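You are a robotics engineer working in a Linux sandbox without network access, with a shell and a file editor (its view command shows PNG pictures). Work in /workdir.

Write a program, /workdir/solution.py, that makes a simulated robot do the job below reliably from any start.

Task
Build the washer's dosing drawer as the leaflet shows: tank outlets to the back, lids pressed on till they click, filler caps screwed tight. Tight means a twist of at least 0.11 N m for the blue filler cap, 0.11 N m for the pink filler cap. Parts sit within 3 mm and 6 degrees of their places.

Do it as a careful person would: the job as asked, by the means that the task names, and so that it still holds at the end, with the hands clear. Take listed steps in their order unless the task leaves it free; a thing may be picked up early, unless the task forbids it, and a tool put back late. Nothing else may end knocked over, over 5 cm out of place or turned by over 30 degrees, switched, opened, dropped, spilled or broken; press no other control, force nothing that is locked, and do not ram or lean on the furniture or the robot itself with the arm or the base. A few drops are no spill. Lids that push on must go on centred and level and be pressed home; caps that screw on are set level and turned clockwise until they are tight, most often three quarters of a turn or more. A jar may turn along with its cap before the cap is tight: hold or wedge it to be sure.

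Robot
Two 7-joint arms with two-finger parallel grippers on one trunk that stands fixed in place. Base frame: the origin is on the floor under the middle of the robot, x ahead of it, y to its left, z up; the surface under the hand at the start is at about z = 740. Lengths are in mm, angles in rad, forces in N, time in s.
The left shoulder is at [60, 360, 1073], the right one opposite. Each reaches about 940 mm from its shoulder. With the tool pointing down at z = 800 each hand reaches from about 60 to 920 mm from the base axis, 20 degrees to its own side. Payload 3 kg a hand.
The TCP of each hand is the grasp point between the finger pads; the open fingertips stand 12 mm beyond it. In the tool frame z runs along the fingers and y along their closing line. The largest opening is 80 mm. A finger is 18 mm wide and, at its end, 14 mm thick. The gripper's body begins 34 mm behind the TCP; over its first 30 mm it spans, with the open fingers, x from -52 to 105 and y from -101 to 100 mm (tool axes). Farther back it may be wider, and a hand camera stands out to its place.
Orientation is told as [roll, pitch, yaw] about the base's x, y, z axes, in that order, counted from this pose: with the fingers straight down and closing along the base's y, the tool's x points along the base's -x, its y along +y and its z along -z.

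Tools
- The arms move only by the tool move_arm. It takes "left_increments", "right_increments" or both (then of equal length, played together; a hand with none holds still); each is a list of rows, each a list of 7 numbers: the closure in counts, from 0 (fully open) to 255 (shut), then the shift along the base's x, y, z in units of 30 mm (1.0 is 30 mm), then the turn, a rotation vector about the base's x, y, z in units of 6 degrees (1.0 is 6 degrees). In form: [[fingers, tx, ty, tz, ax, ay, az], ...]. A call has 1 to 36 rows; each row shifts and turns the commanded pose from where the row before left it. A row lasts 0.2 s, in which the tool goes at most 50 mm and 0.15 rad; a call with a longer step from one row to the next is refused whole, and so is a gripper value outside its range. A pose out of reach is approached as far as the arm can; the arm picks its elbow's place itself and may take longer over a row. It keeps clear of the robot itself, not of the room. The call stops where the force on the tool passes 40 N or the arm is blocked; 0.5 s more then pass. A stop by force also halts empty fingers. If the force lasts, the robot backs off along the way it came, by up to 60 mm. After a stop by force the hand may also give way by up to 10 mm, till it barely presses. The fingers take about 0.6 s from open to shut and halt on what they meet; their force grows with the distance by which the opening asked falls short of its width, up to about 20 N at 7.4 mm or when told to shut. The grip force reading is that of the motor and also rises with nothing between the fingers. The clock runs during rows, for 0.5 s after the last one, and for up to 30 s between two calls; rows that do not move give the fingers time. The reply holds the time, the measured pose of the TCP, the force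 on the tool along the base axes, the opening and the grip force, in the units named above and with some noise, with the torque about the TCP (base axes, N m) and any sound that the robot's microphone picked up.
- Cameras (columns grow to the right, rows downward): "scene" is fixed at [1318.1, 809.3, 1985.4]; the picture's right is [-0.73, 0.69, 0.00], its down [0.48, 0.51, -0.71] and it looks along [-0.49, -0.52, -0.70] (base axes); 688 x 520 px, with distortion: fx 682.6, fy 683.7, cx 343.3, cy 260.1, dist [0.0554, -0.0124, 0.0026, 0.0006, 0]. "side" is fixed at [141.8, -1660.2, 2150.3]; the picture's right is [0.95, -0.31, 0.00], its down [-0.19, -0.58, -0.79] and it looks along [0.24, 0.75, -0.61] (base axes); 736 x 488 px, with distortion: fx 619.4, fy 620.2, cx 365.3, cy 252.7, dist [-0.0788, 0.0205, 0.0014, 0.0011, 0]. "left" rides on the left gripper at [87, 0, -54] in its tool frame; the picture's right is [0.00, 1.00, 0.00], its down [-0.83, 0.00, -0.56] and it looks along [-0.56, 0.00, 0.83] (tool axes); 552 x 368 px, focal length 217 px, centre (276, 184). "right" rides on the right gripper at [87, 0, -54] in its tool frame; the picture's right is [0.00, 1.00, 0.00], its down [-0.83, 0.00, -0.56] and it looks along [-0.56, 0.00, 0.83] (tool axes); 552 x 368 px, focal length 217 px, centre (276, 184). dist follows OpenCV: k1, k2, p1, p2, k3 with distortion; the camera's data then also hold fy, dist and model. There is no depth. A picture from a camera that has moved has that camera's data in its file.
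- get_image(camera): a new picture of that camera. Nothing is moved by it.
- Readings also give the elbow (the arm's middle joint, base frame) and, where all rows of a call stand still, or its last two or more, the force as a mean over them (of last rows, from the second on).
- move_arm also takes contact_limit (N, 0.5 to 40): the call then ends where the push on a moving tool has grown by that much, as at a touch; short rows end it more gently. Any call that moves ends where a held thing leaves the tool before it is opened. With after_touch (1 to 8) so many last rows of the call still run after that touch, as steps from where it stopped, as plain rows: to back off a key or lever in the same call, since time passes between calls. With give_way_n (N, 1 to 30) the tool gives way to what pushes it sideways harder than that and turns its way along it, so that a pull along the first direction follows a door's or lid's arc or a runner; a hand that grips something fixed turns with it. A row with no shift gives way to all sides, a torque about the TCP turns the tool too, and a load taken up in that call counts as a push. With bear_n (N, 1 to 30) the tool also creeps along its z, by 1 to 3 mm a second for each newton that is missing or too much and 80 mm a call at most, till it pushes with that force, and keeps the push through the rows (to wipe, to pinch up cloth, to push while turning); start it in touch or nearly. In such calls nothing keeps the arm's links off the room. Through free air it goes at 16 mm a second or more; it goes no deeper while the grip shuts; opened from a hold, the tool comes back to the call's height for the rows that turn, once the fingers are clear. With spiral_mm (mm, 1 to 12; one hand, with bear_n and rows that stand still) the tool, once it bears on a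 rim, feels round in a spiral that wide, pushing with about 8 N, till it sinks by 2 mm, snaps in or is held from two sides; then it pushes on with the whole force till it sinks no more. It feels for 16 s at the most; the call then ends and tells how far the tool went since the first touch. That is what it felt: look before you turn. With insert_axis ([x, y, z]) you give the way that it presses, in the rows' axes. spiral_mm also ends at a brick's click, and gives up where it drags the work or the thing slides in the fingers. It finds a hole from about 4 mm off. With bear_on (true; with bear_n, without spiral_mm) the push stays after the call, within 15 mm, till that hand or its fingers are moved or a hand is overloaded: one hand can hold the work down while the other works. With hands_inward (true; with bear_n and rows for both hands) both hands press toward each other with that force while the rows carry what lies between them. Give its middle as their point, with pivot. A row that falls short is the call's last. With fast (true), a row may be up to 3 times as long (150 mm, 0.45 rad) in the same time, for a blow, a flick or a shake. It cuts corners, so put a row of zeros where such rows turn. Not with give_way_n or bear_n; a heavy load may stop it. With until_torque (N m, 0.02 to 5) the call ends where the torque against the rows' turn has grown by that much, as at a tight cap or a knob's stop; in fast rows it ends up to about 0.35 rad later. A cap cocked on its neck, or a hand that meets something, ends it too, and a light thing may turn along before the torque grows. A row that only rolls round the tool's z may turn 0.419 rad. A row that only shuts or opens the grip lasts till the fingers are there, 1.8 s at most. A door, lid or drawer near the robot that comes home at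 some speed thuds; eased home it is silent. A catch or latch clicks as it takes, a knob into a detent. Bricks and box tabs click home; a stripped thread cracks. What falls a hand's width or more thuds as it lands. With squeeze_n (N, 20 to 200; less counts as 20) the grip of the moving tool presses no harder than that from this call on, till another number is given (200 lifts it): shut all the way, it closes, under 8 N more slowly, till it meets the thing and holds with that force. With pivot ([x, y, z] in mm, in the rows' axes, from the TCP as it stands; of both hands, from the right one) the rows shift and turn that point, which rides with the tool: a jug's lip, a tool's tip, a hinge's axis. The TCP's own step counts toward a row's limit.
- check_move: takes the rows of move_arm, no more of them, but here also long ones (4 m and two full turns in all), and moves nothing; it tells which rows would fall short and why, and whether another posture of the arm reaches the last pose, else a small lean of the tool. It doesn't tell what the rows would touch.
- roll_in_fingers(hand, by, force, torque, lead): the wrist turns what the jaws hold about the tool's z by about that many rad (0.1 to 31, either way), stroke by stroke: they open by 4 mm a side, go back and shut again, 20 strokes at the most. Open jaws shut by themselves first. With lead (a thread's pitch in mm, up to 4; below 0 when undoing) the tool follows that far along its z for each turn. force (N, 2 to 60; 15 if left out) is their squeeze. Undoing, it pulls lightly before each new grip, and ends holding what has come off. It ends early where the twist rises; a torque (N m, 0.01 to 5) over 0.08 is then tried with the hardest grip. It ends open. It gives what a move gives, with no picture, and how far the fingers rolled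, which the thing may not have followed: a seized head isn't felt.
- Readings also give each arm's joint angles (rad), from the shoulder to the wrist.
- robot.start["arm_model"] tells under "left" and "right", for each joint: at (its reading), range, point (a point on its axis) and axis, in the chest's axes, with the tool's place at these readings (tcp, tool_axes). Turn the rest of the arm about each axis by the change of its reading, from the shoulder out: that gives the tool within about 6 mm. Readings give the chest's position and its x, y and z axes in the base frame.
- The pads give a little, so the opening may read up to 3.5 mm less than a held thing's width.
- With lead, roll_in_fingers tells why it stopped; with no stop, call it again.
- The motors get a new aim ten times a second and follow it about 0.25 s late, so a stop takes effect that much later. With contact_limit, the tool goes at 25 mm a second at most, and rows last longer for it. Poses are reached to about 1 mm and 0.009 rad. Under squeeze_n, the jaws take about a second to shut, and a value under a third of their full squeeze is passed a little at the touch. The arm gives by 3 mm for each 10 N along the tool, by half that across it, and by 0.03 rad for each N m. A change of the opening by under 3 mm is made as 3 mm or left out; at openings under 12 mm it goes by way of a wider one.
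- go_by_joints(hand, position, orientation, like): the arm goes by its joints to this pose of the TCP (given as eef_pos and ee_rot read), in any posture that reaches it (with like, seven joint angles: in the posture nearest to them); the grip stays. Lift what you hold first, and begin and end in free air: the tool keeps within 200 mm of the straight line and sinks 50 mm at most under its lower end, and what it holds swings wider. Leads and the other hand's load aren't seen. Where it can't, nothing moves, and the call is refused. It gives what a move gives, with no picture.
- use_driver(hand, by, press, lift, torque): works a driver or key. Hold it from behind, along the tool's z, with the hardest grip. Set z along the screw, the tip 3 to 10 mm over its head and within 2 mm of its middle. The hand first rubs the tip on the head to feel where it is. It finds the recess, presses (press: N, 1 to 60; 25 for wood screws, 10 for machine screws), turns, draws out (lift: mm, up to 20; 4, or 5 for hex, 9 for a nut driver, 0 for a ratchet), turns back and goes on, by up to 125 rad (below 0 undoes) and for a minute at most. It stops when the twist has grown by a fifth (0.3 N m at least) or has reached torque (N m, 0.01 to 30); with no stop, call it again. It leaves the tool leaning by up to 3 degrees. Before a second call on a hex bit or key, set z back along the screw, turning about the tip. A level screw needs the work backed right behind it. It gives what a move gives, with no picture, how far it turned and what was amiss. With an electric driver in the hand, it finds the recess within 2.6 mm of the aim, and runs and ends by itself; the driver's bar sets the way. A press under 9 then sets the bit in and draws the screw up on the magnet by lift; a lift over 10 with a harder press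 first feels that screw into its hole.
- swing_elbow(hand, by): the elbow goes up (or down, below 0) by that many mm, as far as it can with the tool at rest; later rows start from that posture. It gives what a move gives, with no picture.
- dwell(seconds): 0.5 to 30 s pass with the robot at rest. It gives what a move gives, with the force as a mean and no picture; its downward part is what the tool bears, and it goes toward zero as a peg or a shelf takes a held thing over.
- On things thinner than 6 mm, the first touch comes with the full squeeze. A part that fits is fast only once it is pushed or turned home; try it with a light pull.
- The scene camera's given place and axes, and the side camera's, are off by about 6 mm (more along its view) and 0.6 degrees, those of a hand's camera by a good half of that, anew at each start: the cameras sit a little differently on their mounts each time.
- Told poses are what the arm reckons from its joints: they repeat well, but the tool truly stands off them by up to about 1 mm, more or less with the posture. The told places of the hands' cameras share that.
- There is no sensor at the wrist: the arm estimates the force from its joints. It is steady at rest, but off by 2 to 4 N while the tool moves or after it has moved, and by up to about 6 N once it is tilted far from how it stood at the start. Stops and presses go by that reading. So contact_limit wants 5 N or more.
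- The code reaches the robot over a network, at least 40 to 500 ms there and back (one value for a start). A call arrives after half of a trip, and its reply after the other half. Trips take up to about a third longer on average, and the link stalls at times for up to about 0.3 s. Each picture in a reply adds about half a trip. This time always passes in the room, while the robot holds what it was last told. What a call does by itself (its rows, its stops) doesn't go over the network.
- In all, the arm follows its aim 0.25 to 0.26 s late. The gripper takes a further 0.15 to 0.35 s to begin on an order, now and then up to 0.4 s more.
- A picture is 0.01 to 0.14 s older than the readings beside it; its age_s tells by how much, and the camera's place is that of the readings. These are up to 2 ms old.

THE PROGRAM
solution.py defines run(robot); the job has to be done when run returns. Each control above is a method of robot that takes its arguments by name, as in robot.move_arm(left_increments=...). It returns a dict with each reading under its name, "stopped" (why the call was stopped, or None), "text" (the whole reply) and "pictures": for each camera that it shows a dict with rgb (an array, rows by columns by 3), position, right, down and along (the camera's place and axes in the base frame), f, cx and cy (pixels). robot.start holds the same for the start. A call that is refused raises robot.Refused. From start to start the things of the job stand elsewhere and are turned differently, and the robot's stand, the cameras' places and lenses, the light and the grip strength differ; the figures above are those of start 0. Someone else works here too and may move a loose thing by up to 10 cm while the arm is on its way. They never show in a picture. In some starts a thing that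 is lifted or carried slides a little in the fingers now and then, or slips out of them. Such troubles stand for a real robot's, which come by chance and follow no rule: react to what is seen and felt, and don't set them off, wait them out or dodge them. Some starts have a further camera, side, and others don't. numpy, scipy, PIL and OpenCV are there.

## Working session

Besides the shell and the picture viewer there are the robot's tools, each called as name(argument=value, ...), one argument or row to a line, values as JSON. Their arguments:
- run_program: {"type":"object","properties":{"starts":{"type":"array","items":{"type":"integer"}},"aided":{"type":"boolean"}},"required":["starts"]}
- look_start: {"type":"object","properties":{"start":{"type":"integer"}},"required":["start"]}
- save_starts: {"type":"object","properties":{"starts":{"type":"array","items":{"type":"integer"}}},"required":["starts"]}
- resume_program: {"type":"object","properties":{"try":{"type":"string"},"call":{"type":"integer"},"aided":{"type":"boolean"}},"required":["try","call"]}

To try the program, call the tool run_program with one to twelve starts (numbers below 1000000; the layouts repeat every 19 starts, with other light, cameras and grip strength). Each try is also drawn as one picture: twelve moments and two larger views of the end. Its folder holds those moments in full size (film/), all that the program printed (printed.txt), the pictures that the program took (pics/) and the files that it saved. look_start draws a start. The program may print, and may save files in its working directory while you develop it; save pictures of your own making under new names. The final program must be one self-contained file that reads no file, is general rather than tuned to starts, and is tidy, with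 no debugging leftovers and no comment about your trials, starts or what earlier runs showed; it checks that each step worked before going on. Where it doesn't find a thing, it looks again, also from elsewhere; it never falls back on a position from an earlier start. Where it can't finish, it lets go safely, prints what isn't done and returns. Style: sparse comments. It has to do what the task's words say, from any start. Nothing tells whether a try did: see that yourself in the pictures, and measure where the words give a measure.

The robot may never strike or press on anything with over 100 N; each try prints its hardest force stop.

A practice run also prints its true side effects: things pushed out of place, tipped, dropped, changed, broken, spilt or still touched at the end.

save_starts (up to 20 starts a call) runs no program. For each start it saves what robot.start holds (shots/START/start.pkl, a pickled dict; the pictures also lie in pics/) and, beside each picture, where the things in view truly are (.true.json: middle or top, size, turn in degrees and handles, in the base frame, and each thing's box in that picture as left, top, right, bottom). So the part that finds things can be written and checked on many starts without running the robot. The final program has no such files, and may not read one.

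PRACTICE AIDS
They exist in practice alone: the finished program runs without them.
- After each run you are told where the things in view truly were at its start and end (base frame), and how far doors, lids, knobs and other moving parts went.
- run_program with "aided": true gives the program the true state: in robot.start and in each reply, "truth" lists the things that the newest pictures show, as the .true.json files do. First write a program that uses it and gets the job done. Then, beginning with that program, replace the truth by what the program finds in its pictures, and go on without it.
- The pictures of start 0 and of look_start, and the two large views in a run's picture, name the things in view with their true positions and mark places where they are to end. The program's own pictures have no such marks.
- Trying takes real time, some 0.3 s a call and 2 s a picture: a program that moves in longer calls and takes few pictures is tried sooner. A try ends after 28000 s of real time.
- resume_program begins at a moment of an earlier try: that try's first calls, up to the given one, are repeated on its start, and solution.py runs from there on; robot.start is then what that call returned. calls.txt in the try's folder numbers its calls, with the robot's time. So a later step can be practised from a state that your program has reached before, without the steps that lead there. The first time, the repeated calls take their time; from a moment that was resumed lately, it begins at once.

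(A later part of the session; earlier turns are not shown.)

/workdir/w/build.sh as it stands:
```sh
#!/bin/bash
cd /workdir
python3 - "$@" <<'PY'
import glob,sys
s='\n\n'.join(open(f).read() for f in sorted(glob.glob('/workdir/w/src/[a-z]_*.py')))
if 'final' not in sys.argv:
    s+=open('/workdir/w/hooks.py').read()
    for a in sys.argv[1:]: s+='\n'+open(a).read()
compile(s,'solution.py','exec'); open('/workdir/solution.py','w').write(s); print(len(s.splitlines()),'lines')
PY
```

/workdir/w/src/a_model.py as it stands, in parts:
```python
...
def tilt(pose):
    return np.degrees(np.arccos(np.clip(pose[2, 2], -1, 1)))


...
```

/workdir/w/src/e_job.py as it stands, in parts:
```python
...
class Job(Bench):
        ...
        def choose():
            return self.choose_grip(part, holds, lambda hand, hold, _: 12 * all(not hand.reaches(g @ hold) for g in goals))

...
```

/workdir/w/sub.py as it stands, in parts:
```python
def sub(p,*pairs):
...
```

```bash
cd /workdir; sed -n 1,300p w/src/e_job.py
```

```text
# ---------------------------------------------------------------- the job

MEETING = (600, 0, 950)
Grip = namedtuple('Grip', 'hand at hold width opening')


class Job(Bench):
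    def __init__(self, robot):
        super().__init__()
        self.setbacks = (Trouble, robot.Refused)
        self.hands = [Hand(robot, 'left'), Hand(robot, 'right')]

    def other(self, hand):
        return self.hands[hand is self.hands[0]]

    # ------------------------------------------------------------ getting about

    def park(self, hand):
        self.travel(hand, frame(520, 400 * hand.sign, 1000))

    @staticmethod
    def parked(hand, pose):
        return hand.sign * pose[1, 3] > 380 and pose[2, 3] > 990

    def travel(self, hand, target):
        """Up, over all that stands on the table, and down to the target."""
        other = self.other(hand)
        if not self.parked(other, other.goal) and not self.parked(hand, target):
            self.park(other)
        top = max([TABLE + 76] + [shape.top(pose) for shape, pose in self.things(hand.load)])
        ends = []
        for pose in (hand.goal, target):
            pieces = hand_shapes(pose, 80) + ([(hand.load.shape, pose @ inv(hand.hold))] if hand.load else [])
            ends.append(backed(pose, max(0, top + 12 - min(shape.bottom(at) for shape, at in pieces))))
        if close(at_height(hand.goal, 0), at_height(target, 0), 12, 8):
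            ends = [at_height(pose, max(hand.goal[2, 3], target[2, 3])) for pose in (hand.goal, target)]
        hand.go(*ends, target, stride=28 if hand.load else 45)

    def look_at(self, hand, point, distance, yaw):
        self.travel(hand, hand.aimed(np.array(point, float), distance, yaw))
        return hand.look()

    def look_around(self, point, distance):
        """Three views of the point from different sides, by the nearer hand."""
        hand = min(self.hands, key=lambda hand: norm(hand.shoulder - point))
        return [self.look_at(hand, point, distance, yaw * hand.sign) for yaw in (70, -25, -120)]

    # ------------------------------------------------------------ finding things

    def survey(self, hand):
        """The hand looks over its side, learns how its camera sits and finds the things there."""
        tank = self.tanks[hand.sign < 0]
        half = (*WORKSPACE[:2], *sorted((-60 * hand.sign, WORKSPACE[3] * hand.sign)))
        hand.mount, tank.pose = np.eye(4), None
        hand.jaws(80)
        for x, y, distance in ((640, 280, 330), (700, 200, 280), (600, 200, 280), (720, 340, 280)):
            views = [self.look_at(hand, (x, y * hand.sign, TRAY), distance, 0)]
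            if self.find(tank, views, half, 4):
                break
        else:
            raise Trouble(f'the {tank.name} was not found')
        centre = tank.pose[:3, 3] + (20, 50 * hand.sign, 0)
        views += [self.look_at(hand, centre, 290, yaw * hand.sign) for yaw in (70, -70)]
        tank.pose = calibrate(hand, views, tank.shape, tank.pose, 4)
        views += [self.look_at(hand, tank.pose[:3, 3] + (0, 0, 40), 190, yaw * hand.sign) for yaw in (-110, -20, 70)]
        tank.pose = calibrate(hand, views, tank.shape, tank.pose, 1.5)
        singly = [fit(tank.shape, tank.pose, [view], 2 * ON_TABLE) for view in views]
        if sum(close(pose, tank.pose, 2, 1.5) and likeness(tank.shape, pose, [view], []) > 0.4
               for pose, view in zip(singly, views)) < 5:
            raise Trouble(f'the pictures of the {tank.name} do not agree')
        for part in sorted(self.order, key=lambda part: -part.shape.radius):
            if part.sign == hand.sign:
                self.find(part, views, half)
        self.find_tray(tank, views[:4])
        if self.flap.sign == hand.sign and self.flap.pose is not None:
            self.fixtures[HOLDER] = self.flap.pose
        return self.look_at(hand, tank.pose[:3, 3] + (30, -200 * hand.sign, 0), 290, 0)

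    def discounted(self, views, part):
        for view in views:
            view.layers.clear()
            view.discount(self.things(*self.members(part)))
        return views

    def search(self, part):
        """Looks for the part however it lies, first where it was last, then over the whole bench."""
        trays = [tray[:2, 3] for tray in self.trays.values()]
        middle = np.mean(trays, axis=0)
        last = part.pose[:2, 3] if part.pose is not None else self.trays[part.sign][:2, 3] if part.sign else middle
        places = [middle + (x, y) for x in (-90, 80) for y in range(-400, 401, 200)]
        for x, y in [last] + sorted(places, key=lambda place: norm(place - last)):
            views = self.look_around((x, y, TRAY + 20), 260)
            for other in [self.tub] + [p for p in self.order if not p.seated]:
                if other is not part and other.pose is not None and norm(other.pose[:2, 3] - (x, y)) < 170:
                    self.find(other, views, around(other.pose, 40))
            if part.parent and self.sits(part, views):
                part.pose = self.seat(part)
                return
            hints = [pose for pose in (part.pose, part.parent and self.seat(part)) if pose is not None]
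            merit, pose = self.trace(part, self.discounted(views, part), around(frame(x, y), 140), hints)
            if merit > 0.27:
                views = self.look_around(part.shape.middle(pose), 180 + part.shape.radius / 2)
                merit, pose = self.trace(part, self.discounted(views, part), around(pose, 30), [pose])
                if merit > self.least_merit(part):
                    part.pose = pose
                    return
        raise Trouble(f'the {part.name} was not found')

    def find_tub(self, views):
        if not self.find(self.tub, views, around(self.tub.pose, 115), 2):
            self.tub.done = False
            raise Trouble('the tub is not where it was')

    # ------------------------------------------------------------ taking hold

    def goals(self, part):
        """The poses that count as the part's place."""
        return [self.seat(part) @ frame(yaw=yaw) for yaw in (ANY_WAY, [0], [0, 180])[part.shape.turns]]

    def handles(self, part):
        """The part's grips; a tub with tanks in it is taken by these."""
        held = [p for p in self.lids if p.seated] or [p for p in self.tanks if p.seated]
        if part is self.tub and held:
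            return [(p.in_tub @ grip, width) for p in held for grip, width in p.grips]
        return part.grips

    @staticmethod
    def leaned(grips, leans):
        """The grips turned about their closing lines, as (cost, hold, width)."""
        for (grip, width), lean in itertools.product(grips, leans):
            hold = grip @ frame(z=9 * np.sin(np.radians(abs(lean))) - 12, pitch=lean) @ frame(z=12)
            yield abs(lean) / 4 + norm(grip[:2, 3]) / 12 + abs(grip[2, 3] - grips[0][0][2, 3]) / 3, hold, width

    @staticmethod
    def tipped(part, hold, tip):
        """The part's pose once the closing jaws have tipped it over its bottom edge."""
        if not tip:
            return part.pose
        base = frame(*part.pose[:3, 3], heading(part.pose @ hold))
        points = carry(inv(base) @ part.pose, part.shape.points)
        edge = (points[points[:, 2] < 2, 1] * np.sign(tip)).min() * np.sign(tip)
        return base @ frame(y=edge, roll=tip) @ frame(y=-edge) @ inv(base) @ part.pose

    def choose_grip(self, part, holds, penalty):
        """The grip with the best room and reach, or None; penalty(hand, hold, width) rates what comes after."""
        others = self.things(*self.members(part))
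        options = []
        for tip in (0, 7, -7, 11, -11, 15, -15, 20, -20)[:9 if tilt(part.pose) < 1 else 1]:
            if options and tip > 0:
                break
            for hand, (cost, hold, width) in itertools.product(self.hands, holds):
                pose = self.tipped(part, hold, tip) @ hold
                need = width + 2 * hold[2, 3] * np.sin(np.radians(abs(tip)))
                if tilt(pose) < 56 and need < 73 and hand.reaches(pose) and hand.reaches(backed(pose, 60)):
                    cost += tilt(pose) / 10 + max(0, hand.stretch(pose) - 685) / 8 + abs(hand.yaw(pose) + 20 * hand.sign) / 90
                    cost += max(0, -hand.sign * pose[1, 3]) / 60
                    cost += sum(6 * (close(old, pose, 15, 25) or close(old @ frame(yaw=180), pose, 15, 25)) for old in part.blocked)
                    options.append((cost, hand, pose, hold, width, need))
        best, least = None, 60
        for cost, hand, pose, hold, width, need in sorted(options, key=lambda option: option[0]):
            if cost > least:
                break
            cost += penalty(hand, hold, width)
            for spare in (14, 7):
                if cost + (14 - spare) / 5 < least:
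                    gap = min(room(pose, need + spare, others), gap_between(PALM, pose, self.whole(part), part.pose) + 4)
                    sunk = max(self.floor(pose) - shape.bottom(pose) for shape, _ in hand_shapes(pose, need + spare))
                    total = cost + (14 - spare) / 5 + max(0, 7 - gap) + 4 * max(0, 1 - gap) + 5 * max(0, sunk)
                    if total < least:
                        best, least = Grip(hand, inv(part.pose) @ pose, hold, width, min(80, need + spare)), total
        return best

    def pick(self, part, choose):
        """Lines a hand up over the part by sight and takes it; choose() gives the grip."""
        for _ in range(6):
            grip, before = choose(), part.pose
            if not grip:
                raise Trouble(f'the {part.name} cannot be gripped where it is')
            hand, others = grip.hand, self.things(*self.members(part))
            hover = backed(before @ grip.at, 50)
            while room(hover, 80, others) < 6:
                hover = backed(hover, 8)
            hand.jaws(80)
            self.travel(hand, hover)
            if not self.find(part, [hand.look()], around(before, 115), 1.5):
                raise Trouble(f'the {part.name} is not where it was')
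            if close(before, part.pose, 4, 4):
                break
        else:
            raise Trouble(f'the {part.name} does not keep still')
        target = part.pose @ grip.at
        hand.jaws(grip.opening)
        hand.go(backed(target, 32))
        if not hand.feel(target, 8, 5) and not close(hand.pose, target, 3, 5):
            hand.feel(target, 8, 3)
        if not close(hand.pose, target, 3, 5):
            part.blocked.append(target)
            raise Trouble(f'the hand met something beside the {part.name}')
        self.grasp(part, grip, target)
        return hand

    def grasp(self, part, grip, target):
        hand = grip.hand
        hand.jaws(0)
        if not max(1.5, grip.width - 4) < hand.opening < grip.width + 2.5:
            part.blocked.append(target)
            raise Trouble(f'the {part.name} is not properly between the fingers')
        hand.load, hand.width = part, hand.opening
        hand.hold = hand.seen_hold = grip.hold @ twist(untwist(inv(target) @ hand.pose) * (1, 0, 1, 0, 1, 0))
        if part is not self.tub:
            hand.seen_hold = self.in_hand(hand, [hand.look()], 1.2, 1.2)[1]

    def take(self, part, goals):
        """Picks the part up so that it can be set down upright, best at one of the goals."""
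        holds = self.leaned(self.handles(part), (0, -7, 7, -14, 14, -22, 22, -33, 33, -44, 44))
        holds = [(cost, hold, width) for cost, hold, width in holds if PALM.bottom(hold) > 2]

        def choose():
            return self.choose_grip(part, holds, lambda hand, hold, _: 12 * all(not hand.reaches(g @ hold) for g in goals))

        if tilt(part.pose) > 30 and not choose():
            return self.take_up_fallen(part)
        return self.pick(part, choose)

    def take_up_fallen(self, part):
        """One hand takes the fallen part, and it goes from hand to hand till one has it in the right way."""
        spares = [(flip @ grip, width) for flip in part.flips for grip, width in part.spare_grips]
        holds = list(self.leaned(spares, (0, -15, 15, -30, 30)))
        hand = self.pick(part, lambda: self.choose_grip(part, holds, lambda *grip: self.relay(part, *grip)[0]))
        flip = part.low_end(hand.hold)
        hand.hold, hand.seen_hold = flip @ hand.hold, flip @ hand.seen_hold
        _, steps = self.relay(part, hand, hand.hold, hand.width)
        if not steps:
            raise Trouble(f'the {part.name} needs another grip')
        self.travel(hand, at_height(hand.goal, MEETING[2]))
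        for grip, meeting in steps:
            hand = self.hand_over(hand, grip, meeting)
        hand.go(frame(*hand.goal[:3, 3], hand.yaw(hand.goal)))
        return hand

    def relay(self, part, giver, hold, width, twice=True):
        """(Cost, handovers) that lead from this hold to a proper grip."""
        hold = part.low_end(hold) @ hold
        for cost, *step in self.handovers(part, giver, hold, width, part.grips):
            return cost, [step]
        for cost, grip, meeting in itertools.islice(self.handovers(part, giver, hold, width, part.spare_grips), 3 * twice):
            more, steps = self.relay(part, grip.hand, grip.hold, grip.width, False)
            if steps:
                return cost + more + 8, [(grip, meeting)] + steps
        return 30, []

    def handovers(self, part, giver, hold, giver_width, grips):
        """Yields (cost, the other hand's grip, the part's pose as they meet); the long front stays upright."""
        taker, pieces = self.other(giver), hand_shapes(hold, giver_width)
        for cost, grip, width in sorted(self.leaned(grips, (0, -15, 15, -30, 30, -45, 45)), key=lambda option: option[0]):
            half = np.degrees(np.arccos(np.clip(hold[:3, 2] @ grip[:3, 2], -1, 1))) / 2
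            giving, taking = (frame(yaw=-90 * hand.sign, pitch=-half)[:3] for hand in (giver, taker))
            meeting = frame(*MEETING)
            meeting[:3, :3] = Rotation.align_vectors(
                [giving[:, 2], taking[:, 2], giving[:, 0], (0, 0, 1)], [hold[:3, 2], grip[:3, 2], hold[:3, 0], (0, 0, 1)],
                [1, 1, 0.01, 100 * (part is self.front)])[0].as_matrix()
            opening = min(80, width + 14)
            if (half > 25 and giver.reaches(meeting @ hold) and taker.reaches(meeting @ grip)
                    and room(grip, opening, pieces) > 4 and gap_between(PALM, grip, part.shape, np.eye(4)) > 3):
                yield cost / 2, Grip(taker, grip, grip, width, opening), meeting

    def hand_over(self, giver, grip, meeting):
        part, taker = giver.load, grip.hand
        giver.go(meeting @ giver.hold, stride=28)
        self.follow_slide(giver, [giver.look()])
        taker.jaws(grip.opening)
        over = giver.pose @ inv(giver.hold) @ grip.hold
        taker.go(over @ frame(z=130), over @ frame(z=45))
        pose = fit(part.shape, giver.pose @ inv(giver.hold), [taker.look()], (1.5, 1.5, 1.5, 1, 1, 1),
                   hand_shapes(giver.pose, giver.opening)[:1])
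        target = pose @ grip.hold
        taker.go(target @ frame(z=34))
        if not taker.feel(target, 8, 4) and not close(taker.pose, target, 3, 5):
            raise Trouble(f'the hands met beside the {part.name}')
        self.grasp(part, grip, target)
        giver.load = None
        giver.jaws(giver.opening + 12)
        giver.go(giver.goal @ frame(z=40), giver.goal @ frame(z=110), stride=20)
        self.park(giver)
        return taker

    def in_hand(self, hand, views, aside, down):
        """(Edge match, hold) as the pictures show it, if the part may have slid so far."""
        part, others = hand.load, self.things(hand.load)
        slack = slack_along(inv(hand.hold), (aside, 0.5, down, 0.5, 1.2 * aside, 0.7))
        pose = fit(part.shape, hand.pose @ inv(hand.seen_hold), views, slack, others)
        return edge_match(part.shape, pose, views, others), inv(pose) @ hand.pose

    def follow_slide(self, hand, views):
        """Renews the hold if the part has clearly slid; straight down is the likeliest way."""
        merits, holds = zip(*(self.in_hand(hand, views, *play) for play in ((0.25, 0.25), (0.25, 4), (2.5, 2.5), (5, 5))))
        best = np.argmax(np.subtract(merits, (0, 0.12, 0.22, 0.22)))
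        if best:
            hand.hold = hand.hold @ inv(hand.seen_hold) @ holds[best]
            hand.seen_hold = holds[best]
```

```bash
cd /workdir; sed -n 301,600p w/src/e_job.py; cat w/hooks.py w/drop_hook.py; cat /tmp/cfg.py; cat w/sm.sh w/dl.sh
```

```text
    # ------------------------------------------------------------ letting go

    @staticmethod
    def let_go(hand, spare=9):
        hand.load = None
        hand.jaws(hand.opening + spare)
        hand.go(backed(hand.goal, 35))

    def put_down(self, hand):
        """Sets the held part on a free spot of a tray."""
        part, others = hand.load, self.things(hand.load)
        spot = at_height(part.pose, TABLE)
        if part is not self.tub:
            rest = np.eye(4) if tilt(hand.hold) < 50 else inv(hand.hold)
            rest = frame(*-rest[:2, 3], TRAY - TABLE - part.shape.bottom(rest)) @ rest
            steps = range(-90, 91, 30)
            spots = [tray @ frame(x, y, 0, yaw) @ rest for tray in self.trays.values()
                     for x, y, yaw in itertools.product(steps, steps, range(0, 360, 90))]

            def merit(spot):
                if not hand.reaches(spot @ hand.hold):
                    return -np.inf
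                gap = min(gap_between(part.shape, spot, *other) for other in others)
                return min(gap, room(spot @ hand.hold, hand.opening + 10, others), 16) - norm(spot[:2, 3] - (600, 0)) / 50

            spot = max(spots, key=merit)
            self.travel(hand, raised(spot @ hand.hold, 90))
        for _ in range(2):
            hand.feel(raised(spot @ hand.hold, -6), 8, 3)
        self.let_go(hand)
        part.pose = spot

    def regroup(self):
        """Leaves both hands empty and clear of everything."""
        for hand in sorted(self.hands, key=lambda hand: hand.load is not None):
            hand.goal = hand.pose
            if hand.load:
                self.put_down(hand)
            elif not self.parked(hand, hand.pose):
                hand.jaws(max(hand.opening + 6 * (hand.closure > 250), 80 * (1 - hand.closure / 255)))
                hand.move(hand.goal @ frame(z=45), stride=15)
            self.park(hand)
            hand.jaws(80)

    def give_up(self):
        with contextlib.suppress(*self.setbacks):
            self.regroup()
        for hand in self.hands:
            with contextlib.suppress(*self.setbacks):
                if hand.load:
                    hand.feel(at_height(hand.goal, TABLE), 8, 4)
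                    self.let_go(hand)
        print('Not done:', ', '.join(part.name for part in self.parts if not part.done) or 'the last check')

    # ------------------------------------------------------------ the steps

    def tub_spot(self):
        """Between the trays, front towards the robot, and near enough for both hands."""
        x, y = np.mean([tray[:2, 3] for tray in self.trays.values()], axis=0)
        for nearer in range(50, 110, 5):
            spot = frame(x - nearer, y, TABLE, -90)
            if all(hand.stretch(spot @ frame(-61 * hand.sign, 36, 60)) < 675 for hand in self.hands):
                break
        return spot

    def set_tub(self, tub):
        spot = self.tub_spot()
        if not close(tub.pose, spot, 25, 12) or tilt(tub.pose) > 1:
            hand = self.take(tub, [spot])
            lift = 14 if norm(hand.hold[:2, 3]) < 40 else 0.5
            over = frame(*spot[:3, 3], heading(tub.pose)) @ hand.hold
            hand.go(raised(hand.goal, lift), raised(over, lift), stride=15)
            end = spot @ hand.hold
            if hand.reaches(end):
                turn = hand.yaw(end) - hand.yaw(over)
                shares = np.linspace(1, 0, int(abs(turn) / 7.5) + 2)
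                hand.go(*[raised(spot @ frame(yaw=-turn * share) @ hand.hold, lift) for share in shares])
            hand.feel(raised(hand.goal, -lift), 8, 2)
            self.let_go(hand, 14)
            tub.pose = frame(*tub.pose[:2, 3], TABLE, heading(tub.pose))
            self.find_tub([self.look_at(hand, tub.pose[:3, 3] + (0, 0, 20), 210, heading(hand.goal))])
            if not close(tub.pose, spot, 25, 12):
                raise Trouble('the tub does not yet stand between the trays')

    def sight(self, hand, part):
        """From one picture, renews the hold on the part and gives the pose of its place."""
        views = [hand.look()]
        self.find_tub(views)
        others = self.things(part.parent)
        base = fit(part.parent.shape, part.parent.pose, views, ON_TABLE, others)
        self.follow_slide(hand, views)
        return base @ part.seat

    def place(self, hand, part):
        """Carries the held part over its place, lines it up by sight and lowers it in."""
        others = self.things(part)
        drop = max(0, 50.5 - hand.hold[2, 3]) if part in self.floats + self.tubes else 0
        way = part.entry - drop
        ends = [end for end in (raised(goal, drop) @ hand.hold for goal in self.goals(part)) if hand.reaches(end)]
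        if not ends:
            self.tub.done = close(self.tub.pose, self.tub_spot(), 25, 12)
            raise Trouble(f'the place of the {part.name} is out of reach')
        end = max(ends, key=lambda end: min(room(end, hand.opening + 6, others), 3) - abs(hand.yaw(end) + 30 * hand.sign) / 200)
        if room(end, hand.opening, others) < -3:
            raise Trouble(f'the {part.name} needs another grip')
        seat = self.seat(part)
        spin = inv(seat) @ end @ inv(hand.hold)
        for probe in (0, 2, -2, 0, 4, -4):
            for _ in range(4):
                self.travel(hand, raised(seat @ spin @ hand.hold, way + 10))
                seat = self.sight(hand, part)
                if close(hand.goal, raised(seat @ spin @ hand.hold, way + 10), 2.5, 2):
                    break
            end = seat @ spin @ hand.hold
            end[:2, 3] += probe * frame(yaw=heading(end))[:2, 0]
            hand.go(raised(end, way + 6))
            hand.go(raised(end, way + 3))
            for force in (8, 12):
                hand.feel(raised(end, 0 if drop else -6), force, 3)
                if hand.pose[2, 3] - end[2, 3] < (4 if drop else max(7, 0.4 * way)):
                    return
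            hand.go(at_height(hand.goal, end[2, 3] + way + 10))
        raise Trouble(f'the {part.name} does not go in')

    def press(self, hand, lid):
        """Presses the lid home with a fingertip on either side of its neck."""
        tops = [self.seat(lid) @ frame(z=25.6, yaw=yaw) for yaw in (90, -90)]
        top = min(tops, key=lambda top: abs(hand.yaw(top) - hand.yaw(hand.goal)))
        hand.jaws(30)
        self.travel(hand, raised(top, 12))
        for force in (22, 32):
            hand.feel(raised(top, -16), force, 2)
            hand.go(raised(top, 12))
            lid.fast = lid.fast or 'snap' in hand.heard
            if lid.fast:
                break
        lid.misfit = not lid.fast

    def steady(self, hand, lid):
        """Sets closed fingertips on the lid, leaning well away, so that the drawer cannot turn."""
        outward = np.sign(lid.in_tub[0, 3])
        poses = [self.seat(lid) @ frame(17 * outward, y, 28.6, 90 + 90 * outward, pitch) for pitch in (-48, -40) for y in (-45, 45)]
        others = self.things(*self.members(self.tub))
        pose = max(poses, key=lambda pose: min(room(pose, 0, others), 10) + 100 * hand.reaches(pose))
        hand.jaws(0)
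        hand.go(at_height(hand.goal, 1000), pose @ frame(z=100), raised(pose, 10))
        if hand.feel(raised(pose, -8), 6, 2):
            raise Trouble(f'the fingers did not meet the {lid.name}')
        hand.move(raised(hand.goal, -6))

    def screw(self, hand, cap):
        """Turns the cap clockwise till it is tight, while the other hand steadies the drawer."""
        helper = self.other(hand)
        target = frame(*cap.pose[:2, 3], self.seat(cap)[2, 3] + 20.5, hand.free_yaw(cap.pose) + 45)
        hand.jaws(44)
        self.travel(hand, raised(target, 30))
        self.steady(helper, self.lids[cap is self.caps[0]])
        hand.go(raised(target, 15))
        hand.feel(target, 8, 3)
        for _ in range(2):
            cap.turned += hand.roll(by=12, force=20, torque=0.3, lead=3)
            tight = 'torque' in (hand.stopped or '')
            if tight:
                break
        cocked = tight and cap.turned < 4
        if cocked:
            hand.roll(by=-cap.turned - 3, force=20, lead=-3)
            cap.turned = 0.0
        hand.jaws(44)
        hand.go(raised(hand.goal, 35))
        helper.goal = helper.pose
        helper.go(raised(helper.goal, 15), raised(helper.goal, 15) @ frame(z=100))
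        self.park(helper)
        cap.fast = tight and not cocked
        if not cap.fast:
            raise Trouble(f'the {cap.name} is not tight')

    def check(self, hand, part):
        """Looks, if need be from more sides, whether the part really sits in its place."""
        top = carry(self.seat(part), np.array([0, 0, part.shape.height]))
        for yaw in (hand.yaw(hand.goal), -80 * hand.sign, 40 * hand.sign):
            views = [self.look_at(hand, top, 150 + part.shape.radius / 2, yaw)]
            if self.find(self.tub, views, around(self.tub.pose, 115), 2) and self.sits(part, views):
                return
        part.seated = part.done = False
        raise Trouble(f'the {part.name} does not sit in its place')

    def mount(self, part):
        """Puts the part in, unless it lies there already, and makes it fast."""
        seat = self.seat(part)
        step = untwist(inv(seat) @ part.most_like(part.pose, seat))
        there = norm(step[:2]) < 2.5 and abs(step[2]) < 3 and norm(step[3:]) < 4 and not part.misfit
        on_neck = part in self.caps and norm(step[:2]) < 3 and abs(step[2]) < 7 and norm(step[3:]) < 8
        if there and (part.fast or part not in self.lids + self.caps):
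            part.seated = True
            return
        hand = near_hand = self.hands[part.sign < 0]
        hand.heard = ''
        if not there and not on_neck:
            part.fast = part.misfit = False
            part.turned = 0.0
            hand = self.take(part, self.goals(part))
            hand.heard = ''
            self.place(hand, part)
            self.let_go(hand, 5 if part in self.floats + self.tubes else 9)
        if part in self.caps:
            hand = near_hand
            self.screw(hand, part)
        part.seated = True
        if part in self.lids:
            self.press(hand, part)
        self.check(hand, part)

    def inspect(self):
        """A last look at all that shows of the finished drawer."""
        hand = self.hands[0]
        views = [self.look_at(hand, carry(self.tub.pose, np.array([0, -20, 60])), 230, 0)]
        self.find_tub(views)
        for part in (self.flap, *self.lids, *self.caps, self.front):
            if not self.sits(part, views):
                self.check(hand, part)
        for hand in self.hands:
            self.park(hand)

    def get_bearings(self):
        middle = []
        for hand in self.hands:
            for _ in range(4):
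                try:
                    middle.append(self.survey(hand))
                    break
                except self.setbacks as setback:
                    print(f'Setback: {setback}.')
                    self.regroup()
            else:
                raise Trouble(f'the {hand.side} side of the bench could not be made out')
        self.find(self.tub, middle, (*WORKSPACE[:2], -300, 300))

    def build(self):
        """Takes the steps in order; after a setback, frees the hands and looks for the part anew."""
        self.get_bearings()
        setbacks, shaken = Counter(), False
        while True:
            part = next((part for part in self.parts if not part.done), None)
            try:
                if shaken:
                    self.regroup()
                if not part:
                    return self.inspect()
                if shaken or part.pose is None:
                    self.search(part)
                if part is self.tub:
                    self.set_tub(part)
                else:
                    self.mount(part)
                part.done, shaken = True, False
            except self.setbacks as setback:
                print(f'Setback: {setback}.')
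                if part and part.parent:
                    part.seated = False
                shaken = True
                setbacks[part] += 1
                if setbacks[part] > 6:
                    raise Trouble('too many setbacks') from setback


def run(robot):
    job = Job(robot)
    try:
        job.build()
        print('The drawer is built.')
    except job.setbacks as setback:
        print(f'Stopping: {setback}.')
        job.give_up()


# ======== development hooks ========
import pickle as _pk, time as _tm, traceback as _tb
np.set_printoptions(suppress=True,precision=1,linewidth=200)
_LOG=open('log.txt','w'); _N={'pic':0,'call':0,'t':0}
def _log(*a): print('%4d'%_N['call'],*a,file=_LOG,flush=True)
def _P(T):
    if T is None: return 'None'
    r=untwist(frame(yaw=-heading(T))@T)[3:5]
    return '(%.1f %.1f %.1f y%.1f'%(*T[:3,3],heading(T))+(' t%.1f,%.1f)'%tuple(r) if norm(r)>.25 else ')')
def _wrap(cls,name,after):
    f=getattr(cls,name)
    def g(*a,**k):
        try: r=f(*a,**k)
        except Exception as e:
            if not getattr(e,'_seen',0): _log('!!',name,type(e).__name__,e); e._seen=1
            raise
        after(r,*a,**k); return r
    setattr(cls,name,g)
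class _Spy:
    def __init__(s,r): s._r=r
    def __getattr__(s,n):
        f=getattr(s._r,n)
        if not callable(f) or n=='Refused': return f
        def g(*a,**k):
            r=f(*a,**k); _N['call']+=1; _N['t']=r.get('t',_N['t']); _N['last']=r
            if n=='get_image': _N['pic']+=1
            for l in r['text'].splitlines():
                if l.startswith('heard'): _log('   ',l)
            if r.get('stopped') and 'changed by' not in r['stopped'] and 'torque asked' not in r['stopped']: _log('   STOPPED',r['stopped'][:110])
            return r
        return g
def _look(v,h):
    v.n=_N['pic']; J=_N.get('job')
    _pk.dump(dict(pic=_N['last']['pictures'][h.side],truth=_N['last'].get('truth'),side=h.side,pose=h.pose,opening=h.opening,mount=h.mount,load=h.load and h.load.name,hold=h.hold,seen=h.seen_hold,
       trays=J.trays,holder=J.fixtures.get(HOLDER),parts={p.name:(p.pose,p.seated) for p in J.parts}),open('v%03d.pkl'%v.n,'wb'))
    _log('   pic',v.n,h.side[0],_P(h.pose))
_wrap(Hand,'look',_look)
def _play(r,h,rows,**k):
    e=(h.pose-h.goal)[:3,3]; F=np.array(_N['last'][h.side+'_contact_force'])
    if k or not r or norm(e)>2.5: _log('   play',h.side[0],len(rows),list(k.values()) or '',_P(h.pose),*(('e',e) if r else ('STOP',)),*(('F',F) if norm(F)>4.5 else ()))
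_wrap(Hand,'play',_play)
_wrap(Hand,'go',lambda *a,**k:0)
_wrap(Hand,'jaws',lambda r,h,o:o==0 and _log('   shut',h.opening,_P(h.pose)))
_wrap(Hand,'roll',lambda r,h,**k:_log('   roll',r,_P(h.pose),h.stopped))
_lk=likeness; _LK=[]
def likeness(*a,**k):
    r=_lk(*a,**k); _LK.append((r,a[1])); return r
_f0=Bench.find
def _f1(J,part,views,*a,**k):
    _LK.clear(); b=part.pose; r=_f0(J,part,views,*a,**k)
    s=sorted(_LK,key=lambda x:-x[0]); _LK.clear()
    far=[m for m,T in s if part.pose is not None and not close(part.most_like(T,part.pose),part.pose,3,20)]
    _log('  find',part.name,bool(r),_P(part.pose),'%.2f/%.2f'%(s[0][0] if s else 0,far[0] if far else 0),[v.n for v in views])
    if r and b is not None and norm((b-part.pose)[:2,3])>9: _log('  MOVED',part.name,(part.pose-b)[:3,3])
    return r
Bench.find=_f1
_tr=Bench.trace
def _t1(J,part,views,*a):
    t=_tm.process_time(); r=_tr(J,part,views,*a); _N['merit']=r[0]; _log('  trace',part.name,'%.2f'%r[0],_P(r[1]),[v.n for v in views],'%.0fs'%(_tm.process_time()-t)); return r
Bench.trace=_t1
_wrap(Job,'search',lambda r,J,p:_log(' FOUND',p.name,_P(p.pose),'%.2f'%_N.pop('merit',9)))
_wrap(Bench,'find_tray',lambda r,J,t,v:_log('  tray',_P(J.trays[t.sign])))
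_cal=calibrate
def calibrate(h,*a):
    r=_cal(h,*a); _log('  cal',h.side,np.round(untwist(h.mount),2).tolist()); return r
_wrap(Job,'sight',lambda r,J,h,p:_log('  sight',p.name,'seat',_P(r)))
_fs=Job.follow_slide
def _f2(J,h,v):
    b=h.hold; _fs(J,h,v)
    if h.hold is not b: _log('   SLIDE',h.load.name,_P(inv(b)),'->',_P(inv(h.hold)))
Job.follow_slide=_f2
_wrap(Bench,'sits',lambda r,J,p,v:_log('  sits',p.name,bool(r),*((untwist(inv(J.seat(p))@_LK[-1][1]),'%.2f'%_LK[-1][0]) if _LK else ())))
_wrap(Job,'choose_grip',lambda r,J,p,*a:_log('  grip',p.name,*((r.hand.side[0],_P(p.pose@r.at),'hold',_P(r.hold),'%.0f'%r.opening) if r else ('None',))))
for _n in ('mount','set_tub','pick','place','take_up_fallen','put_down','screw','check','survey','grasp','find_tub'):
    _wrap(Job,_n,(lambda n:lambda r,J,*a,**k:n not in ('check','grasp','find_tub') and _log('' if n=='mount' else ' ',n,'ok',[x.name for x in a if isinstance(x,Part)],'t=%d'%_N['t']))(_n))
_init=Job.__init__
def _i(J,r): _N['job']=J; _init(J,r)
Job.__init__=_i
_run=run
def run(robot):
    t0=_tm.process_time()
    try: _run(_Spy(robot))
    except Exception: _log('CRASH',' '.join(l.strip().split(', ',1)[-1] for l in _tb.format_exc().splitlines() if l.startswith('  File') and not l.endswith(' g'))[-200:],_tb.format_exc().splitlines()[-1]); print(_tb.format_exc().splitlines()[-1])
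    print('t',_N['t'],'calls',_N['call'],'pics',_N['pic'],'cpu',round(_tm.process_time()-t0))
# ======== drop test hook ========
import zlib as _z
_DROP={'left':None}
_pick0=Job.pick
def _pick1(J,part,choose):
    h=_pick0(J,part,choose)
    rng=np.random.default_rng(_z.crc32((part.name+str(J.hands[0].robot.start['left_eef_pos'])+str(DROP_SEED)).encode()))
    if part is not J.tub and not getattr(part,'_dropped',0) and any(w in part.name for w in DROP_PARTS) and rng.random()<DROP_P:
        part._dropped=1; h._drop=rng.uniform(.15,.95)
    return h
Job.pick=_pick1
_play0=Hand.play
def _play1(h,rows,**k):
    if h.load and getattr(h,'_drop',None) and len(rows)>4 and not k:
        n=max(1,int(h._drop*len(rows))); h._drop=None; part=h.load
        _play0(h,rows[:n]); c=h.closure; h.load=None
        _log('  DROP',part.name,_P(h.pose@inv(h.hold)))
        h.jaws(h.opening+8); h.wait(2); h.load=part; h.closure=c; h.wait(1)
        return True
    return _play0(h,rows,**k)
Hand.play=_play1
_search0=Job.search
def _search1(J,part):
    part._n=getattr(part,'_n',0)+1
    if part._n>DROP_TRIES and part.parent and part not in J.tanks:
        _log('!! SKIP',part.name); part._skip=1; return
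    return _search0(J,part)
Job.search=_search1
_mount0=Job.mount
def _mount1(J,part):
    if getattr(part,'_skip',0) or (part.parent and getattr(part.parent,'_skip',0)): part._skip=1; return
    return _mount0(J,part)
Job.mount=_mount1
_sits0=Job.sits
Job.sits=lambda J,p,v: True if getattr(p,'_skip',0) else _sits0(J,p,v)
DROP_SEED=1; DROP_P=0.5; DROP_TRIES=3; DROP_PARTS=('flap','float','tube','lid','cap','front')
#!/bin/bash
for d in /workdir/runs/$(printf %03d $1)_*; do echo "== $(basename $d)"; grep -h "!!\|SLIDE\|MOVED\|False\|STOPPED\|CRASH\|FOUND\|thud\|crack" $d/log.txt | cut -c1-${2:-130} | head -${3:-12}; done
#!/bin/bash
# drop log: RUN START
awk '/DROP/{f=1} f&&/DROP|FOUND|!!| grip |take_up|put_down|SLIDE|MOVED|thud|STOPPED|CRASH|sits.*False/{print} /mount ok/{f=0} !f&&/!!|MOVED|SLIDE|CRASH/{print; if(/!!/)f=1}' /workdir/runs/$(printf %03d $1)_start$2/log.txt | sed 's/filter tube of the/tube/; s/float of the/float/; s/filler //; s/ Trouble//; s/  */ /g' | grep -v "slipped out" | cut -c1-${3:-120}
```

```bash
cd /workdir; cat w/sub.py; python3 - <<'E'
exec(open('/workdir/w/sub.py').read())
sub('src/e_job.py',("        if tilt(part.pose) > 30 and not choose():","        if tilt(part.pose) > 30 and not choose() or tilt(part.pose) > 70 and part in self.tubes:"))
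E
w/build.sh
```

```text
def sub(p,*pairs):
    p='/workdir/w/'+p; s=open(p).read()
    for a,b in pairs:
        if isinstance(a,tuple):
            i=s.index(a[0]); j=s.index(a[1],i) if a[1] else len(s); s=s[:i]+b+s[j:]
        else:
            assert a in s,a; s=s.replace(a,b)
    open(p,'w').write(s)
1592 lines
```

run_program(
  starts=[16,17,18,19,20,21],
)

```text
start 16: the program ran to its end; ended at 677 s after 302 calls; force stops 0; side effects: none; picture: runs/028_start16/film.png
truly, at the start (base frame, mm): drawer tub middle [736.0, -69.0, 758.0], turned 26.0 degrees; blue tank middle [610.0, 144.0, 774.0], turned -100.0 degrees; filter tube middle [580.0, 318.0, 768.0], turned -100.0 degrees; level float middle [635.0, 304.0, 752.0], turned -100.0 degrees; pink tank middle [640.0, -292.0, 774.0], turned -90.0 degrees; filter tube middle [580.0, -458.0, 768.0], turned -90.0 degrees; level float middle [637.0, -454.0, 752.0], turned -90.0 degrees; gel flap middle [759.0, -310.0, 768.0], turned -90.0 degrees; drawer front middle [747.0, 199.0, 779.0], turned -100.0 degrees; blue tank lid middle [618.0, 230.0, 755.0], turned -100.0 degrees; blue filler cap middle [697.0, 293.0, 751.0], turned -100.0 degrees; pink tank lid middle [633.0, -378.0, 755.0], turned -90.0 degrees; pink filler cap middle [700.0, -454.0, 751.0], turned -90.0 degrees; detergent parts tray middle [658.0, 215.0, 746.0], turned -100.0 degrees; softener parts tray middle [675.0, -370.0, 748.0], turned -90.0 degrees
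truly, at the end (base frame, mm): drawer tub middle [602.0, -74.0, 758.0], turned -92.0 degrees; blue tank middle [616.0, -13.0, 774.0], turned -91.0 degrees; filter tube middle [645.0, -14.0, 772.0], turned -131.0 degrees; level float middle [577.0, -12.0, 756.0], turned -103.0 degrees; pink tank middle [612.0, -136.0, 774.0], turned -91.0 degrees; filter tube middle [641.0, -136.0, 772.0], turned -59.0 degrees; level float middle [574.0, -135.0, 756.0], turned -76.0 degrees; gel flap middle [588.0, -74.0, 768.0], turned -92.0 degrees; drawer front middle [518.0, -72.0, 776.0], turned -92.0 degrees; blue tank lid middle [609.0, -13.0, 811.0], turned -91.0 degrees; blue filler cap middle [609.0, -13.0, 820.0], turned 63.0 degrees; pink tank lid middle [605.0, -135.0, 811.0], turned -91.0 degrees; pink filler cap middle [605.0, -135.0, 820.0], turned 60.0 degrees; softener parts tray middle [675.0, -370.0, 748.0], turned -90.0 degrees; detergent parts tray middle [658.0, 215.0, 746.0], turned -100.0 degrees
truly, parts that move: green mailer left front ear turns from 90 (shut) to 0 (open) degrees: -0 at the start, -0 to -0 on the way, -0 at the end; green mailer front wall turns from 90 (shut) to 0 (open) degrees: 0 at the start, 0 to 0 on the way, 0 at the end; green mailer right front ear turns from 90 (shut) to 0 (open) degrees: -0 at the start, -0 to -0 on the way, -0 at the end; green mailer right inner wall turns from 90 (shut) to 0 (open) degrees: 0 at the start, 0 to 0 on the way, 0 at the end
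The drawer is built.
t 677.1 calls 302 pics 66 cpu 110

start 17: the program ran to its end; ended at 829 s after 336 calls; force stops 0; side effects: none; picture: runs/028_start17/film.png
truly, at the start (base frame, mm): drawer tub middle [775.0, 57.0, 758.0], turned 32.0 degrees; blue tank middle [684.0, 288.0, 774.0], turned -92.0 degrees; filter tube middle [630.0, 456.0, 768.0], turned -92.0 degrees; level float middle [687.0, 450.0, 752.0], turned -92.0 degrees; pink tank middle [683.0, -135.0, 774.0], turned -91.0 degrees; filter tube middle [620.0, -300.0, 768.0], turned -91.0 degrees; level float middle [677.0, -297.0, 752.0], turned -91.0 degrees; gel flap middle [801.0, -155.0, 768.0], turned -91.0 degrees; drawer front middle [811.0, 360.0, 779.0], turned -92.0 degrees; blue tank lid middle [680.0, 374.0, 755.0], turned -92.0 degrees; blue filler cap middle [750.0, 447.0, 751.0], turned -92.0 degrees; pink tank lid middle [674.0, -221.0, 755.0], turned -91.0 degrees; pink filler cap middle [744.0, -287.0, 751.0], turned -118.0 degrees; softener parts tray middle [716.0, -214.0, 748.0], turned -91.0 degrees; detergent parts tray middle [722.0, 364.0, 746.0], turned -92.0 degrees
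truly, at the end (base frame, mm): drawer tub middle [658.0, 53.0, 758.0], turned -99.0 degrees; blue tank middle [680.0, 111.0, 774.0], turned -99.0 degrees; filter tube middle [708.0, 107.0, 772.0], turned -143.0 degrees; level float middle [641.0, 117.0, 756.0], turned -145.0 degrees; pink tank middle [660.0, -9.0, 774.0], turned -99.0 degrees; filter tube middle [688.0, -13.0, 772.0], turned -68.0 degrees; level float middle [621.0, -3.0, 756.0], turned -68.0 degrees; gel flap middle [644.0, 56.0, 768.0], turned -99.0 degrees; drawer front middle [572.0, 48.0, 775.0], turned -99.0 degrees; blue tank lid middle [672.0, 112.0, 811.0], turned -99.0 degrees; blue filler cap middle [672.0, 112.0, 820.0], turned 48.0 degrees; pink tank lid middle [653.0, -8.0, 811.0], turned -99.0 degrees; pink filler cap middle [653.0, -8.0, 820.0], turned 85.0 degrees; detergent parts tray middle [722.0, 364.0, 746.0], turned -92.0 degrees; softener parts tray middle [716.0, -214.0, 748.0], turned -91.0 degrees
truly, parts that move: green mailer left front ear turns from 90 (shut) to 0 (open) degrees: -0 at the start, -0 to -0 on the way, -0 at the end; green mailer front wall turns from 90 (shut) to 0 (open) degrees: 0 at the start, 0 to 0 on the way, 0 at the end; green mailer right front ear turns from 90 (shut) to 0 (open) degrees: -0 at the start, -0 to -0 on the way, -0 at the end
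Setback: the blue filler cap is not tight.
The drawer is built.
t 828.6 calls 336 pics 69 cpu 116

start 18: the program ran to its end; ended at 750 s after 308 calls; force stops 0; side effects: none; picture: runs/028_start18/film.png
truly, at the start (base frame, mm): drawer tub middle [706.0, -158.0, 758.0], turned 97.0 degrees; blue tank middle [690.0, 94.0, 774.0], turned -83.0 degrees; filter tube middle [608.0, 250.0, 768.0], turned -83.0 degrees; level float middle [665.0, 254.0, 752.0], turned -83.0 degrees; pink tank middle [700.0, -335.0, 774.0], turned -91.0 degrees; filter tube middle [637.0, -500.0, 768.0], turned -91.0 degrees; level float middle [694.0, -497.0, 752.0], turned -91.0 degrees; gel flap middle [818.0, -355.0, 768.0], turned -91.0 degrees; drawer front middle [803.0, 187.0, 779.0], turned -83.0 degrees; blue tank lid middle [671.0, 178.0, 755.0], turned -83.0 degrees; blue filler cap middle [728.0, 262.0, 751.0], turned -83.0 degrees; pink tank lid middle [691.0, -421.0, 755.0], turned -91.0 degrees; pink filler cap middle [757.0, -498.0, 751.0], turned -91.0 degrees; detergent parts tray middle [714.0, 176.0, 746.0], turned -83.0 degrees; softener parts tray middle [734.0, -413.0, 748.0], turned -91.0 degrees
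truly, at the end (base frame, mm): drawer tub middle [652.0, -118.0, 758.0], turned -93.0 degrees; blue tank middle [668.0, -58.0, 774.0], turned -93.0 degrees; filter tube middle [697.0, -60.0, 772.0], turned -129.0 degrees; level float middle [629.0, -56.0, 756.0], turned -114.0 degrees; pink tank middle [661.0, -180.0, 774.0], turned -93.0 degrees; filter tube middle [690.0, -181.0, 772.0], turned -62.0 degrees; level float middle [622.0, -178.0, 756.0], turned -79.0 degrees; gel flap middle [638.0, -118.0, 768.0], turned -93.0 degrees; drawer front middle [568.0, -113.0, 776.0], turned -93.0 degrees; blue tank lid middle [661.0, -58.0, 811.0], turned -93.0 degrees; blue filler cap middle [661.0, -58.0, 820.0], turned 65.0 degrees; pink tank lid middle [654.0, -179.0, 812.0], turned -93.0 degrees; pink filler cap middle [654.0, -179.0, 821.0], turned 71.0 degrees; softener parts tray middle [734.0, -413.0, 748.0], turned -91.0 degrees; detergent parts tray middle [714.0, 176.0, 746.0], turned -83.0 degrees
truly, parts that move: green mailer left front ear turns from 90 (shut) to 0 (open) degrees: -0 at the start, -0 to -0 on the way, -0 at the end; green mailer right front ear turns from 90 (shut) to 0 (open) degrees: -0 at the start, -0 to -0 on the way, -0 at the end
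The drawer is built.
t 750.1 calls 308 pics 69 cpu 118

start 19: the program ran to its end; ended at 733 s after 305 calls; force stops 0; side effects: none; picture: runs/028_start19/film.png
truly, at the start (base frame, mm): drawer tub middle [644.0, -12.0, 758.0], turned 37.0 degrees; blue tank middle [573.0, 196.0, 774.0], turned -92.0 degrees; filter tube middle [518.0, 364.0, 768.0], turned -92.0 degrees; level float middle [575.0, 358.0, 752.0], turned -92.0 degrees; pink tank middle [579.0, -232.0, 774.0], turned -92.0 degrees; filter tube middle [513.0, -395.0, 768.0], turned -92.0 degrees; level float middle [570.0, -393.0, 752.0], turned -92.0 degrees; gel flap middle [697.0, -254.0, 768.0], turned -92.0 degrees; drawer front middle [700.0, 270.0, 779.0], turned -92.0 degrees; blue tank lid middle [568.0, 282.0, 755.0], turned -92.0 degrees; blue filler cap middle [638.0, 356.0, 751.0], turned -92.0 degrees; pink tank lid middle [632.0, -335.0, 755.0], turned 89.0 degrees; pink filler cap middle [633.0, -396.0, 751.0], turned -92.0 degrees; detergent parts tray middle [610.0, 273.0, 746.0], turned -92.0 degrees; softener parts tray middle [611.0, -311.0, 748.0], turned -92.0 degrees; drawer leaflet middle [965.0, -5.0, 873.0], turned -77.0 degrees
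truly, at the end (base frame, mm): drawer tub middle [551.0, -21.0, 758.0], turned -90.0 degrees; blue tank middle [564.0, 40.0, 774.0], turned -90.0 degrees; filter tube middle [593.0, 40.0, 772.0], turned -121.0 degrees; level float middle [524.0, 40.0, 756.0], turned -138.0 degrees; pink tank middle [563.0, -82.0, 774.0], turned -90.0 degrees; filter tube middle [592.0, -82.0, 772.0], turned -62.0 degrees; level float middle [524.0, -82.0, 756.0], turned -75.0 degrees; gel flap middle [538.0, -21.0, 768.0], turned -90.0 degrees; drawer front middle [467.0, -22.0, 776.0], turned -90.0 degrees; blue tank lid middle [557.0, 40.0, 811.0], turned -89.0 degrees; blue filler cap middle [557.0, 40.0, 820.0], turned 59.0 degrees; pink tank lid middle [556.0, -82.0, 811.0], turned 90.0 degrees; pink filler cap middle [556.0, -82.0, 820.0], turned 106.0 degrees; softener parts tray middle [611.0, -311.0, 748.0], turned -92.0 degrees; detergent parts tray middle [610.0, 273.0, 746.0], turned -92.0 degrees
The drawer is built.
t 733.3 calls 305 pics 67 cpu 115

start 20: the program ran to its end; ended at 896 s after 359 calls; force stops 0; side effects: none; picture: runs/028_start20/film.png
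truly, at the start (base frame, mm): drawer tub middle [747.0, 24.0, 758.0], turned 82.0 degrees; blue tank middle [690.0, 252.0, 774.0], turned -90.0 degrees; filter tube middle [630.0, 418.0, 768.0], turned -90.0 degrees; level float middle [687.0, 414.0, 752.0], turned -90.0 degrees; pink tank middle [696.0, -196.0, 774.0], turned -83.0 degrees; filter tube middle [656.0, -368.0, 768.0], turned -83.0 degrees; level float middle [712.0, -358.0, 752.0], turned -83.0 degrees; gel flap middle [815.0, -200.0, 768.0], turned -83.0 degrees; drawer front middle [815.0, 330.0, 779.0], turned -90.0 degrees; blue tank lid middle [701.0, 342.0, 755.0], turned -105.0 degrees; blue filler cap middle [750.0, 414.0, 751.0], turned -90.0 degrees; pink tank lid middle [699.0, -283.0, 755.0], turned -83.0 degrees; pink filler cap middle [774.0, -350.0, 751.0], turned -83.0 degrees; softener parts tray middle [739.0, -270.0, 748.0], turned -83.0 degrees; detergent parts tray middle [725.0, 330.0, 746.0], turned -90.0 degrees
truly, at the end (base frame, mm): drawer tub middle [668.0, 31.0, 758.0], turned -92.0 degrees; blue tank middle [682.0, 92.0, 774.0], turned -92.0 degrees; filter tube middle [711.0, 92.0, 772.0], turned -122.0 degrees; level float middle [643.0, 94.0, 756.0], turned -94.0 degrees; pink tank middle [680.0, -30.0, 774.0], turned -91.0 degrees; filter tube middle [708.0, -31.0, 772.0], turned -55.0 degrees; level float middle [640.0, -30.0, 756.0], turned -39.0 degrees; gel flap middle [655.0, 31.0, 768.0], turned -92.0 degrees; drawer front middle [585.0, 34.0, 776.0], turned -92.0 degrees; blue tank lid middle [675.0, 92.0, 811.0], turned -92.0 degrees; blue filler cap middle [675.0, 92.0, 820.0], turned 58.0 degrees; pink tank lid middle [672.0, -30.0, 811.0], turned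 -91.0 degrees; pink filler cap middle [672.0, -30.0, 820.0], turned 65.0 degrees; detergent parts tray middle [725.0, 330.0, 746.0], turned -90.0 degrees; softener parts tray middle [739.0, -270.0, 748.0], turned -83.0 degrees
Setback: the blue tank slipped out of the fingers.
Setback: the pink tank slipped out of the fingers.
The drawer is built.
t 895.4 calls 359 pics 83 cpu 136

start 21: the program ran to its end; ended at 609 s after 299 calls; force stops 0; side effects: none; picture: runs/028_start21/film.png
truly, at the start (base frame, mm): drawer tub middle [792.0, 6.0, 758.0], turned 153.0 degrees; blue tank middle [691.0, 237.0, 774.0], turned -80.0 degrees; filter tube middle [602.0, 390.0, 768.0], turned -80.0 degrees; level float middle [659.0, 396.0, 752.0], turned -80.0 degrees; pink tank middle [684.0, -186.0, 774.0], turned -92.0 degrees; filter tube middle [617.0, -349.0, 768.0], turned -92.0 degrees; level float middle [674.0, -348.0, 752.0], turned -92.0 degrees; gel flap middle [801.0, -209.0, 768.0], turned -92.0 degrees; drawer front middle [799.0, 336.0, 779.0], turned -80.0 degrees; blue tank lid middle [668.0, 321.0, 755.0], turned -80.0 degrees; blue filler cap middle [721.0, 407.0, 751.0], turned -80.0 degrees; pink tank lid middle [673.0, -272.0, 755.0], turned -92.0 degrees; pink filler cap middle [753.0, -349.0, 751.0], turned -29.0 degrees; detergent parts tray middle [711.0, 320.0, 746.0], turned -80.0 degrees; softener parts tray middle [715.0, -265.0, 748.0], turned -92.0 degrees
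truly, at the end (base frame, mm): drawer tub middle [656.0, 27.0, 758.0], turned -91.0 degrees; blue tank middle [670.0, 88.0, 774.0], turned -91.0 degrees; filter tube middle [698.0, 87.0, 772.0], turned -109.0 degrees; pink tank middle [667.0, -34.0, 774.0], turned -91.0 degrees; filter tube middle [696.0, -34.0, 772.0], turned -61.0 degrees; level float middle [627.0, -34.0, 756.0], turned -47.0 degrees; gel flap middle [642.0, 27.0, 768.0], turned -91.0 degrees; drawer front middle [572.0, 28.0, 776.0], turned -91.0 degrees; blue tank lid middle [662.0, 88.0, 811.0], turned -91.0 degrees; blue filler cap middle [662.0, 88.0, 820.0], turned 70.0 degrees; pink tank lid middle [660.0, -34.0, 811.0], turned -91.0 degrees; pink filler cap middle [660.0, -34.0, 820.0], turned 136.0 degrees; detergent parts tray middle [711.0, 320.0, 746.0], turned -80.0 degrees; softener parts tray middle [715.0, -265.0, 748.0], turned -92.0 degrees
truly, parts that move: green mailer front wall turns from 90 (shut) to 0 (open) degrees: 0 at the start, 0 to 0 on the way, 0 at the end; green mailer right front ear turns from 90 (shut) to 0 (open) degrees: -0 at the start, -0 to -0 on the way, -0 at the end
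The drawer is built.
t 608.6 calls 299 pics 65 cpu 109
```

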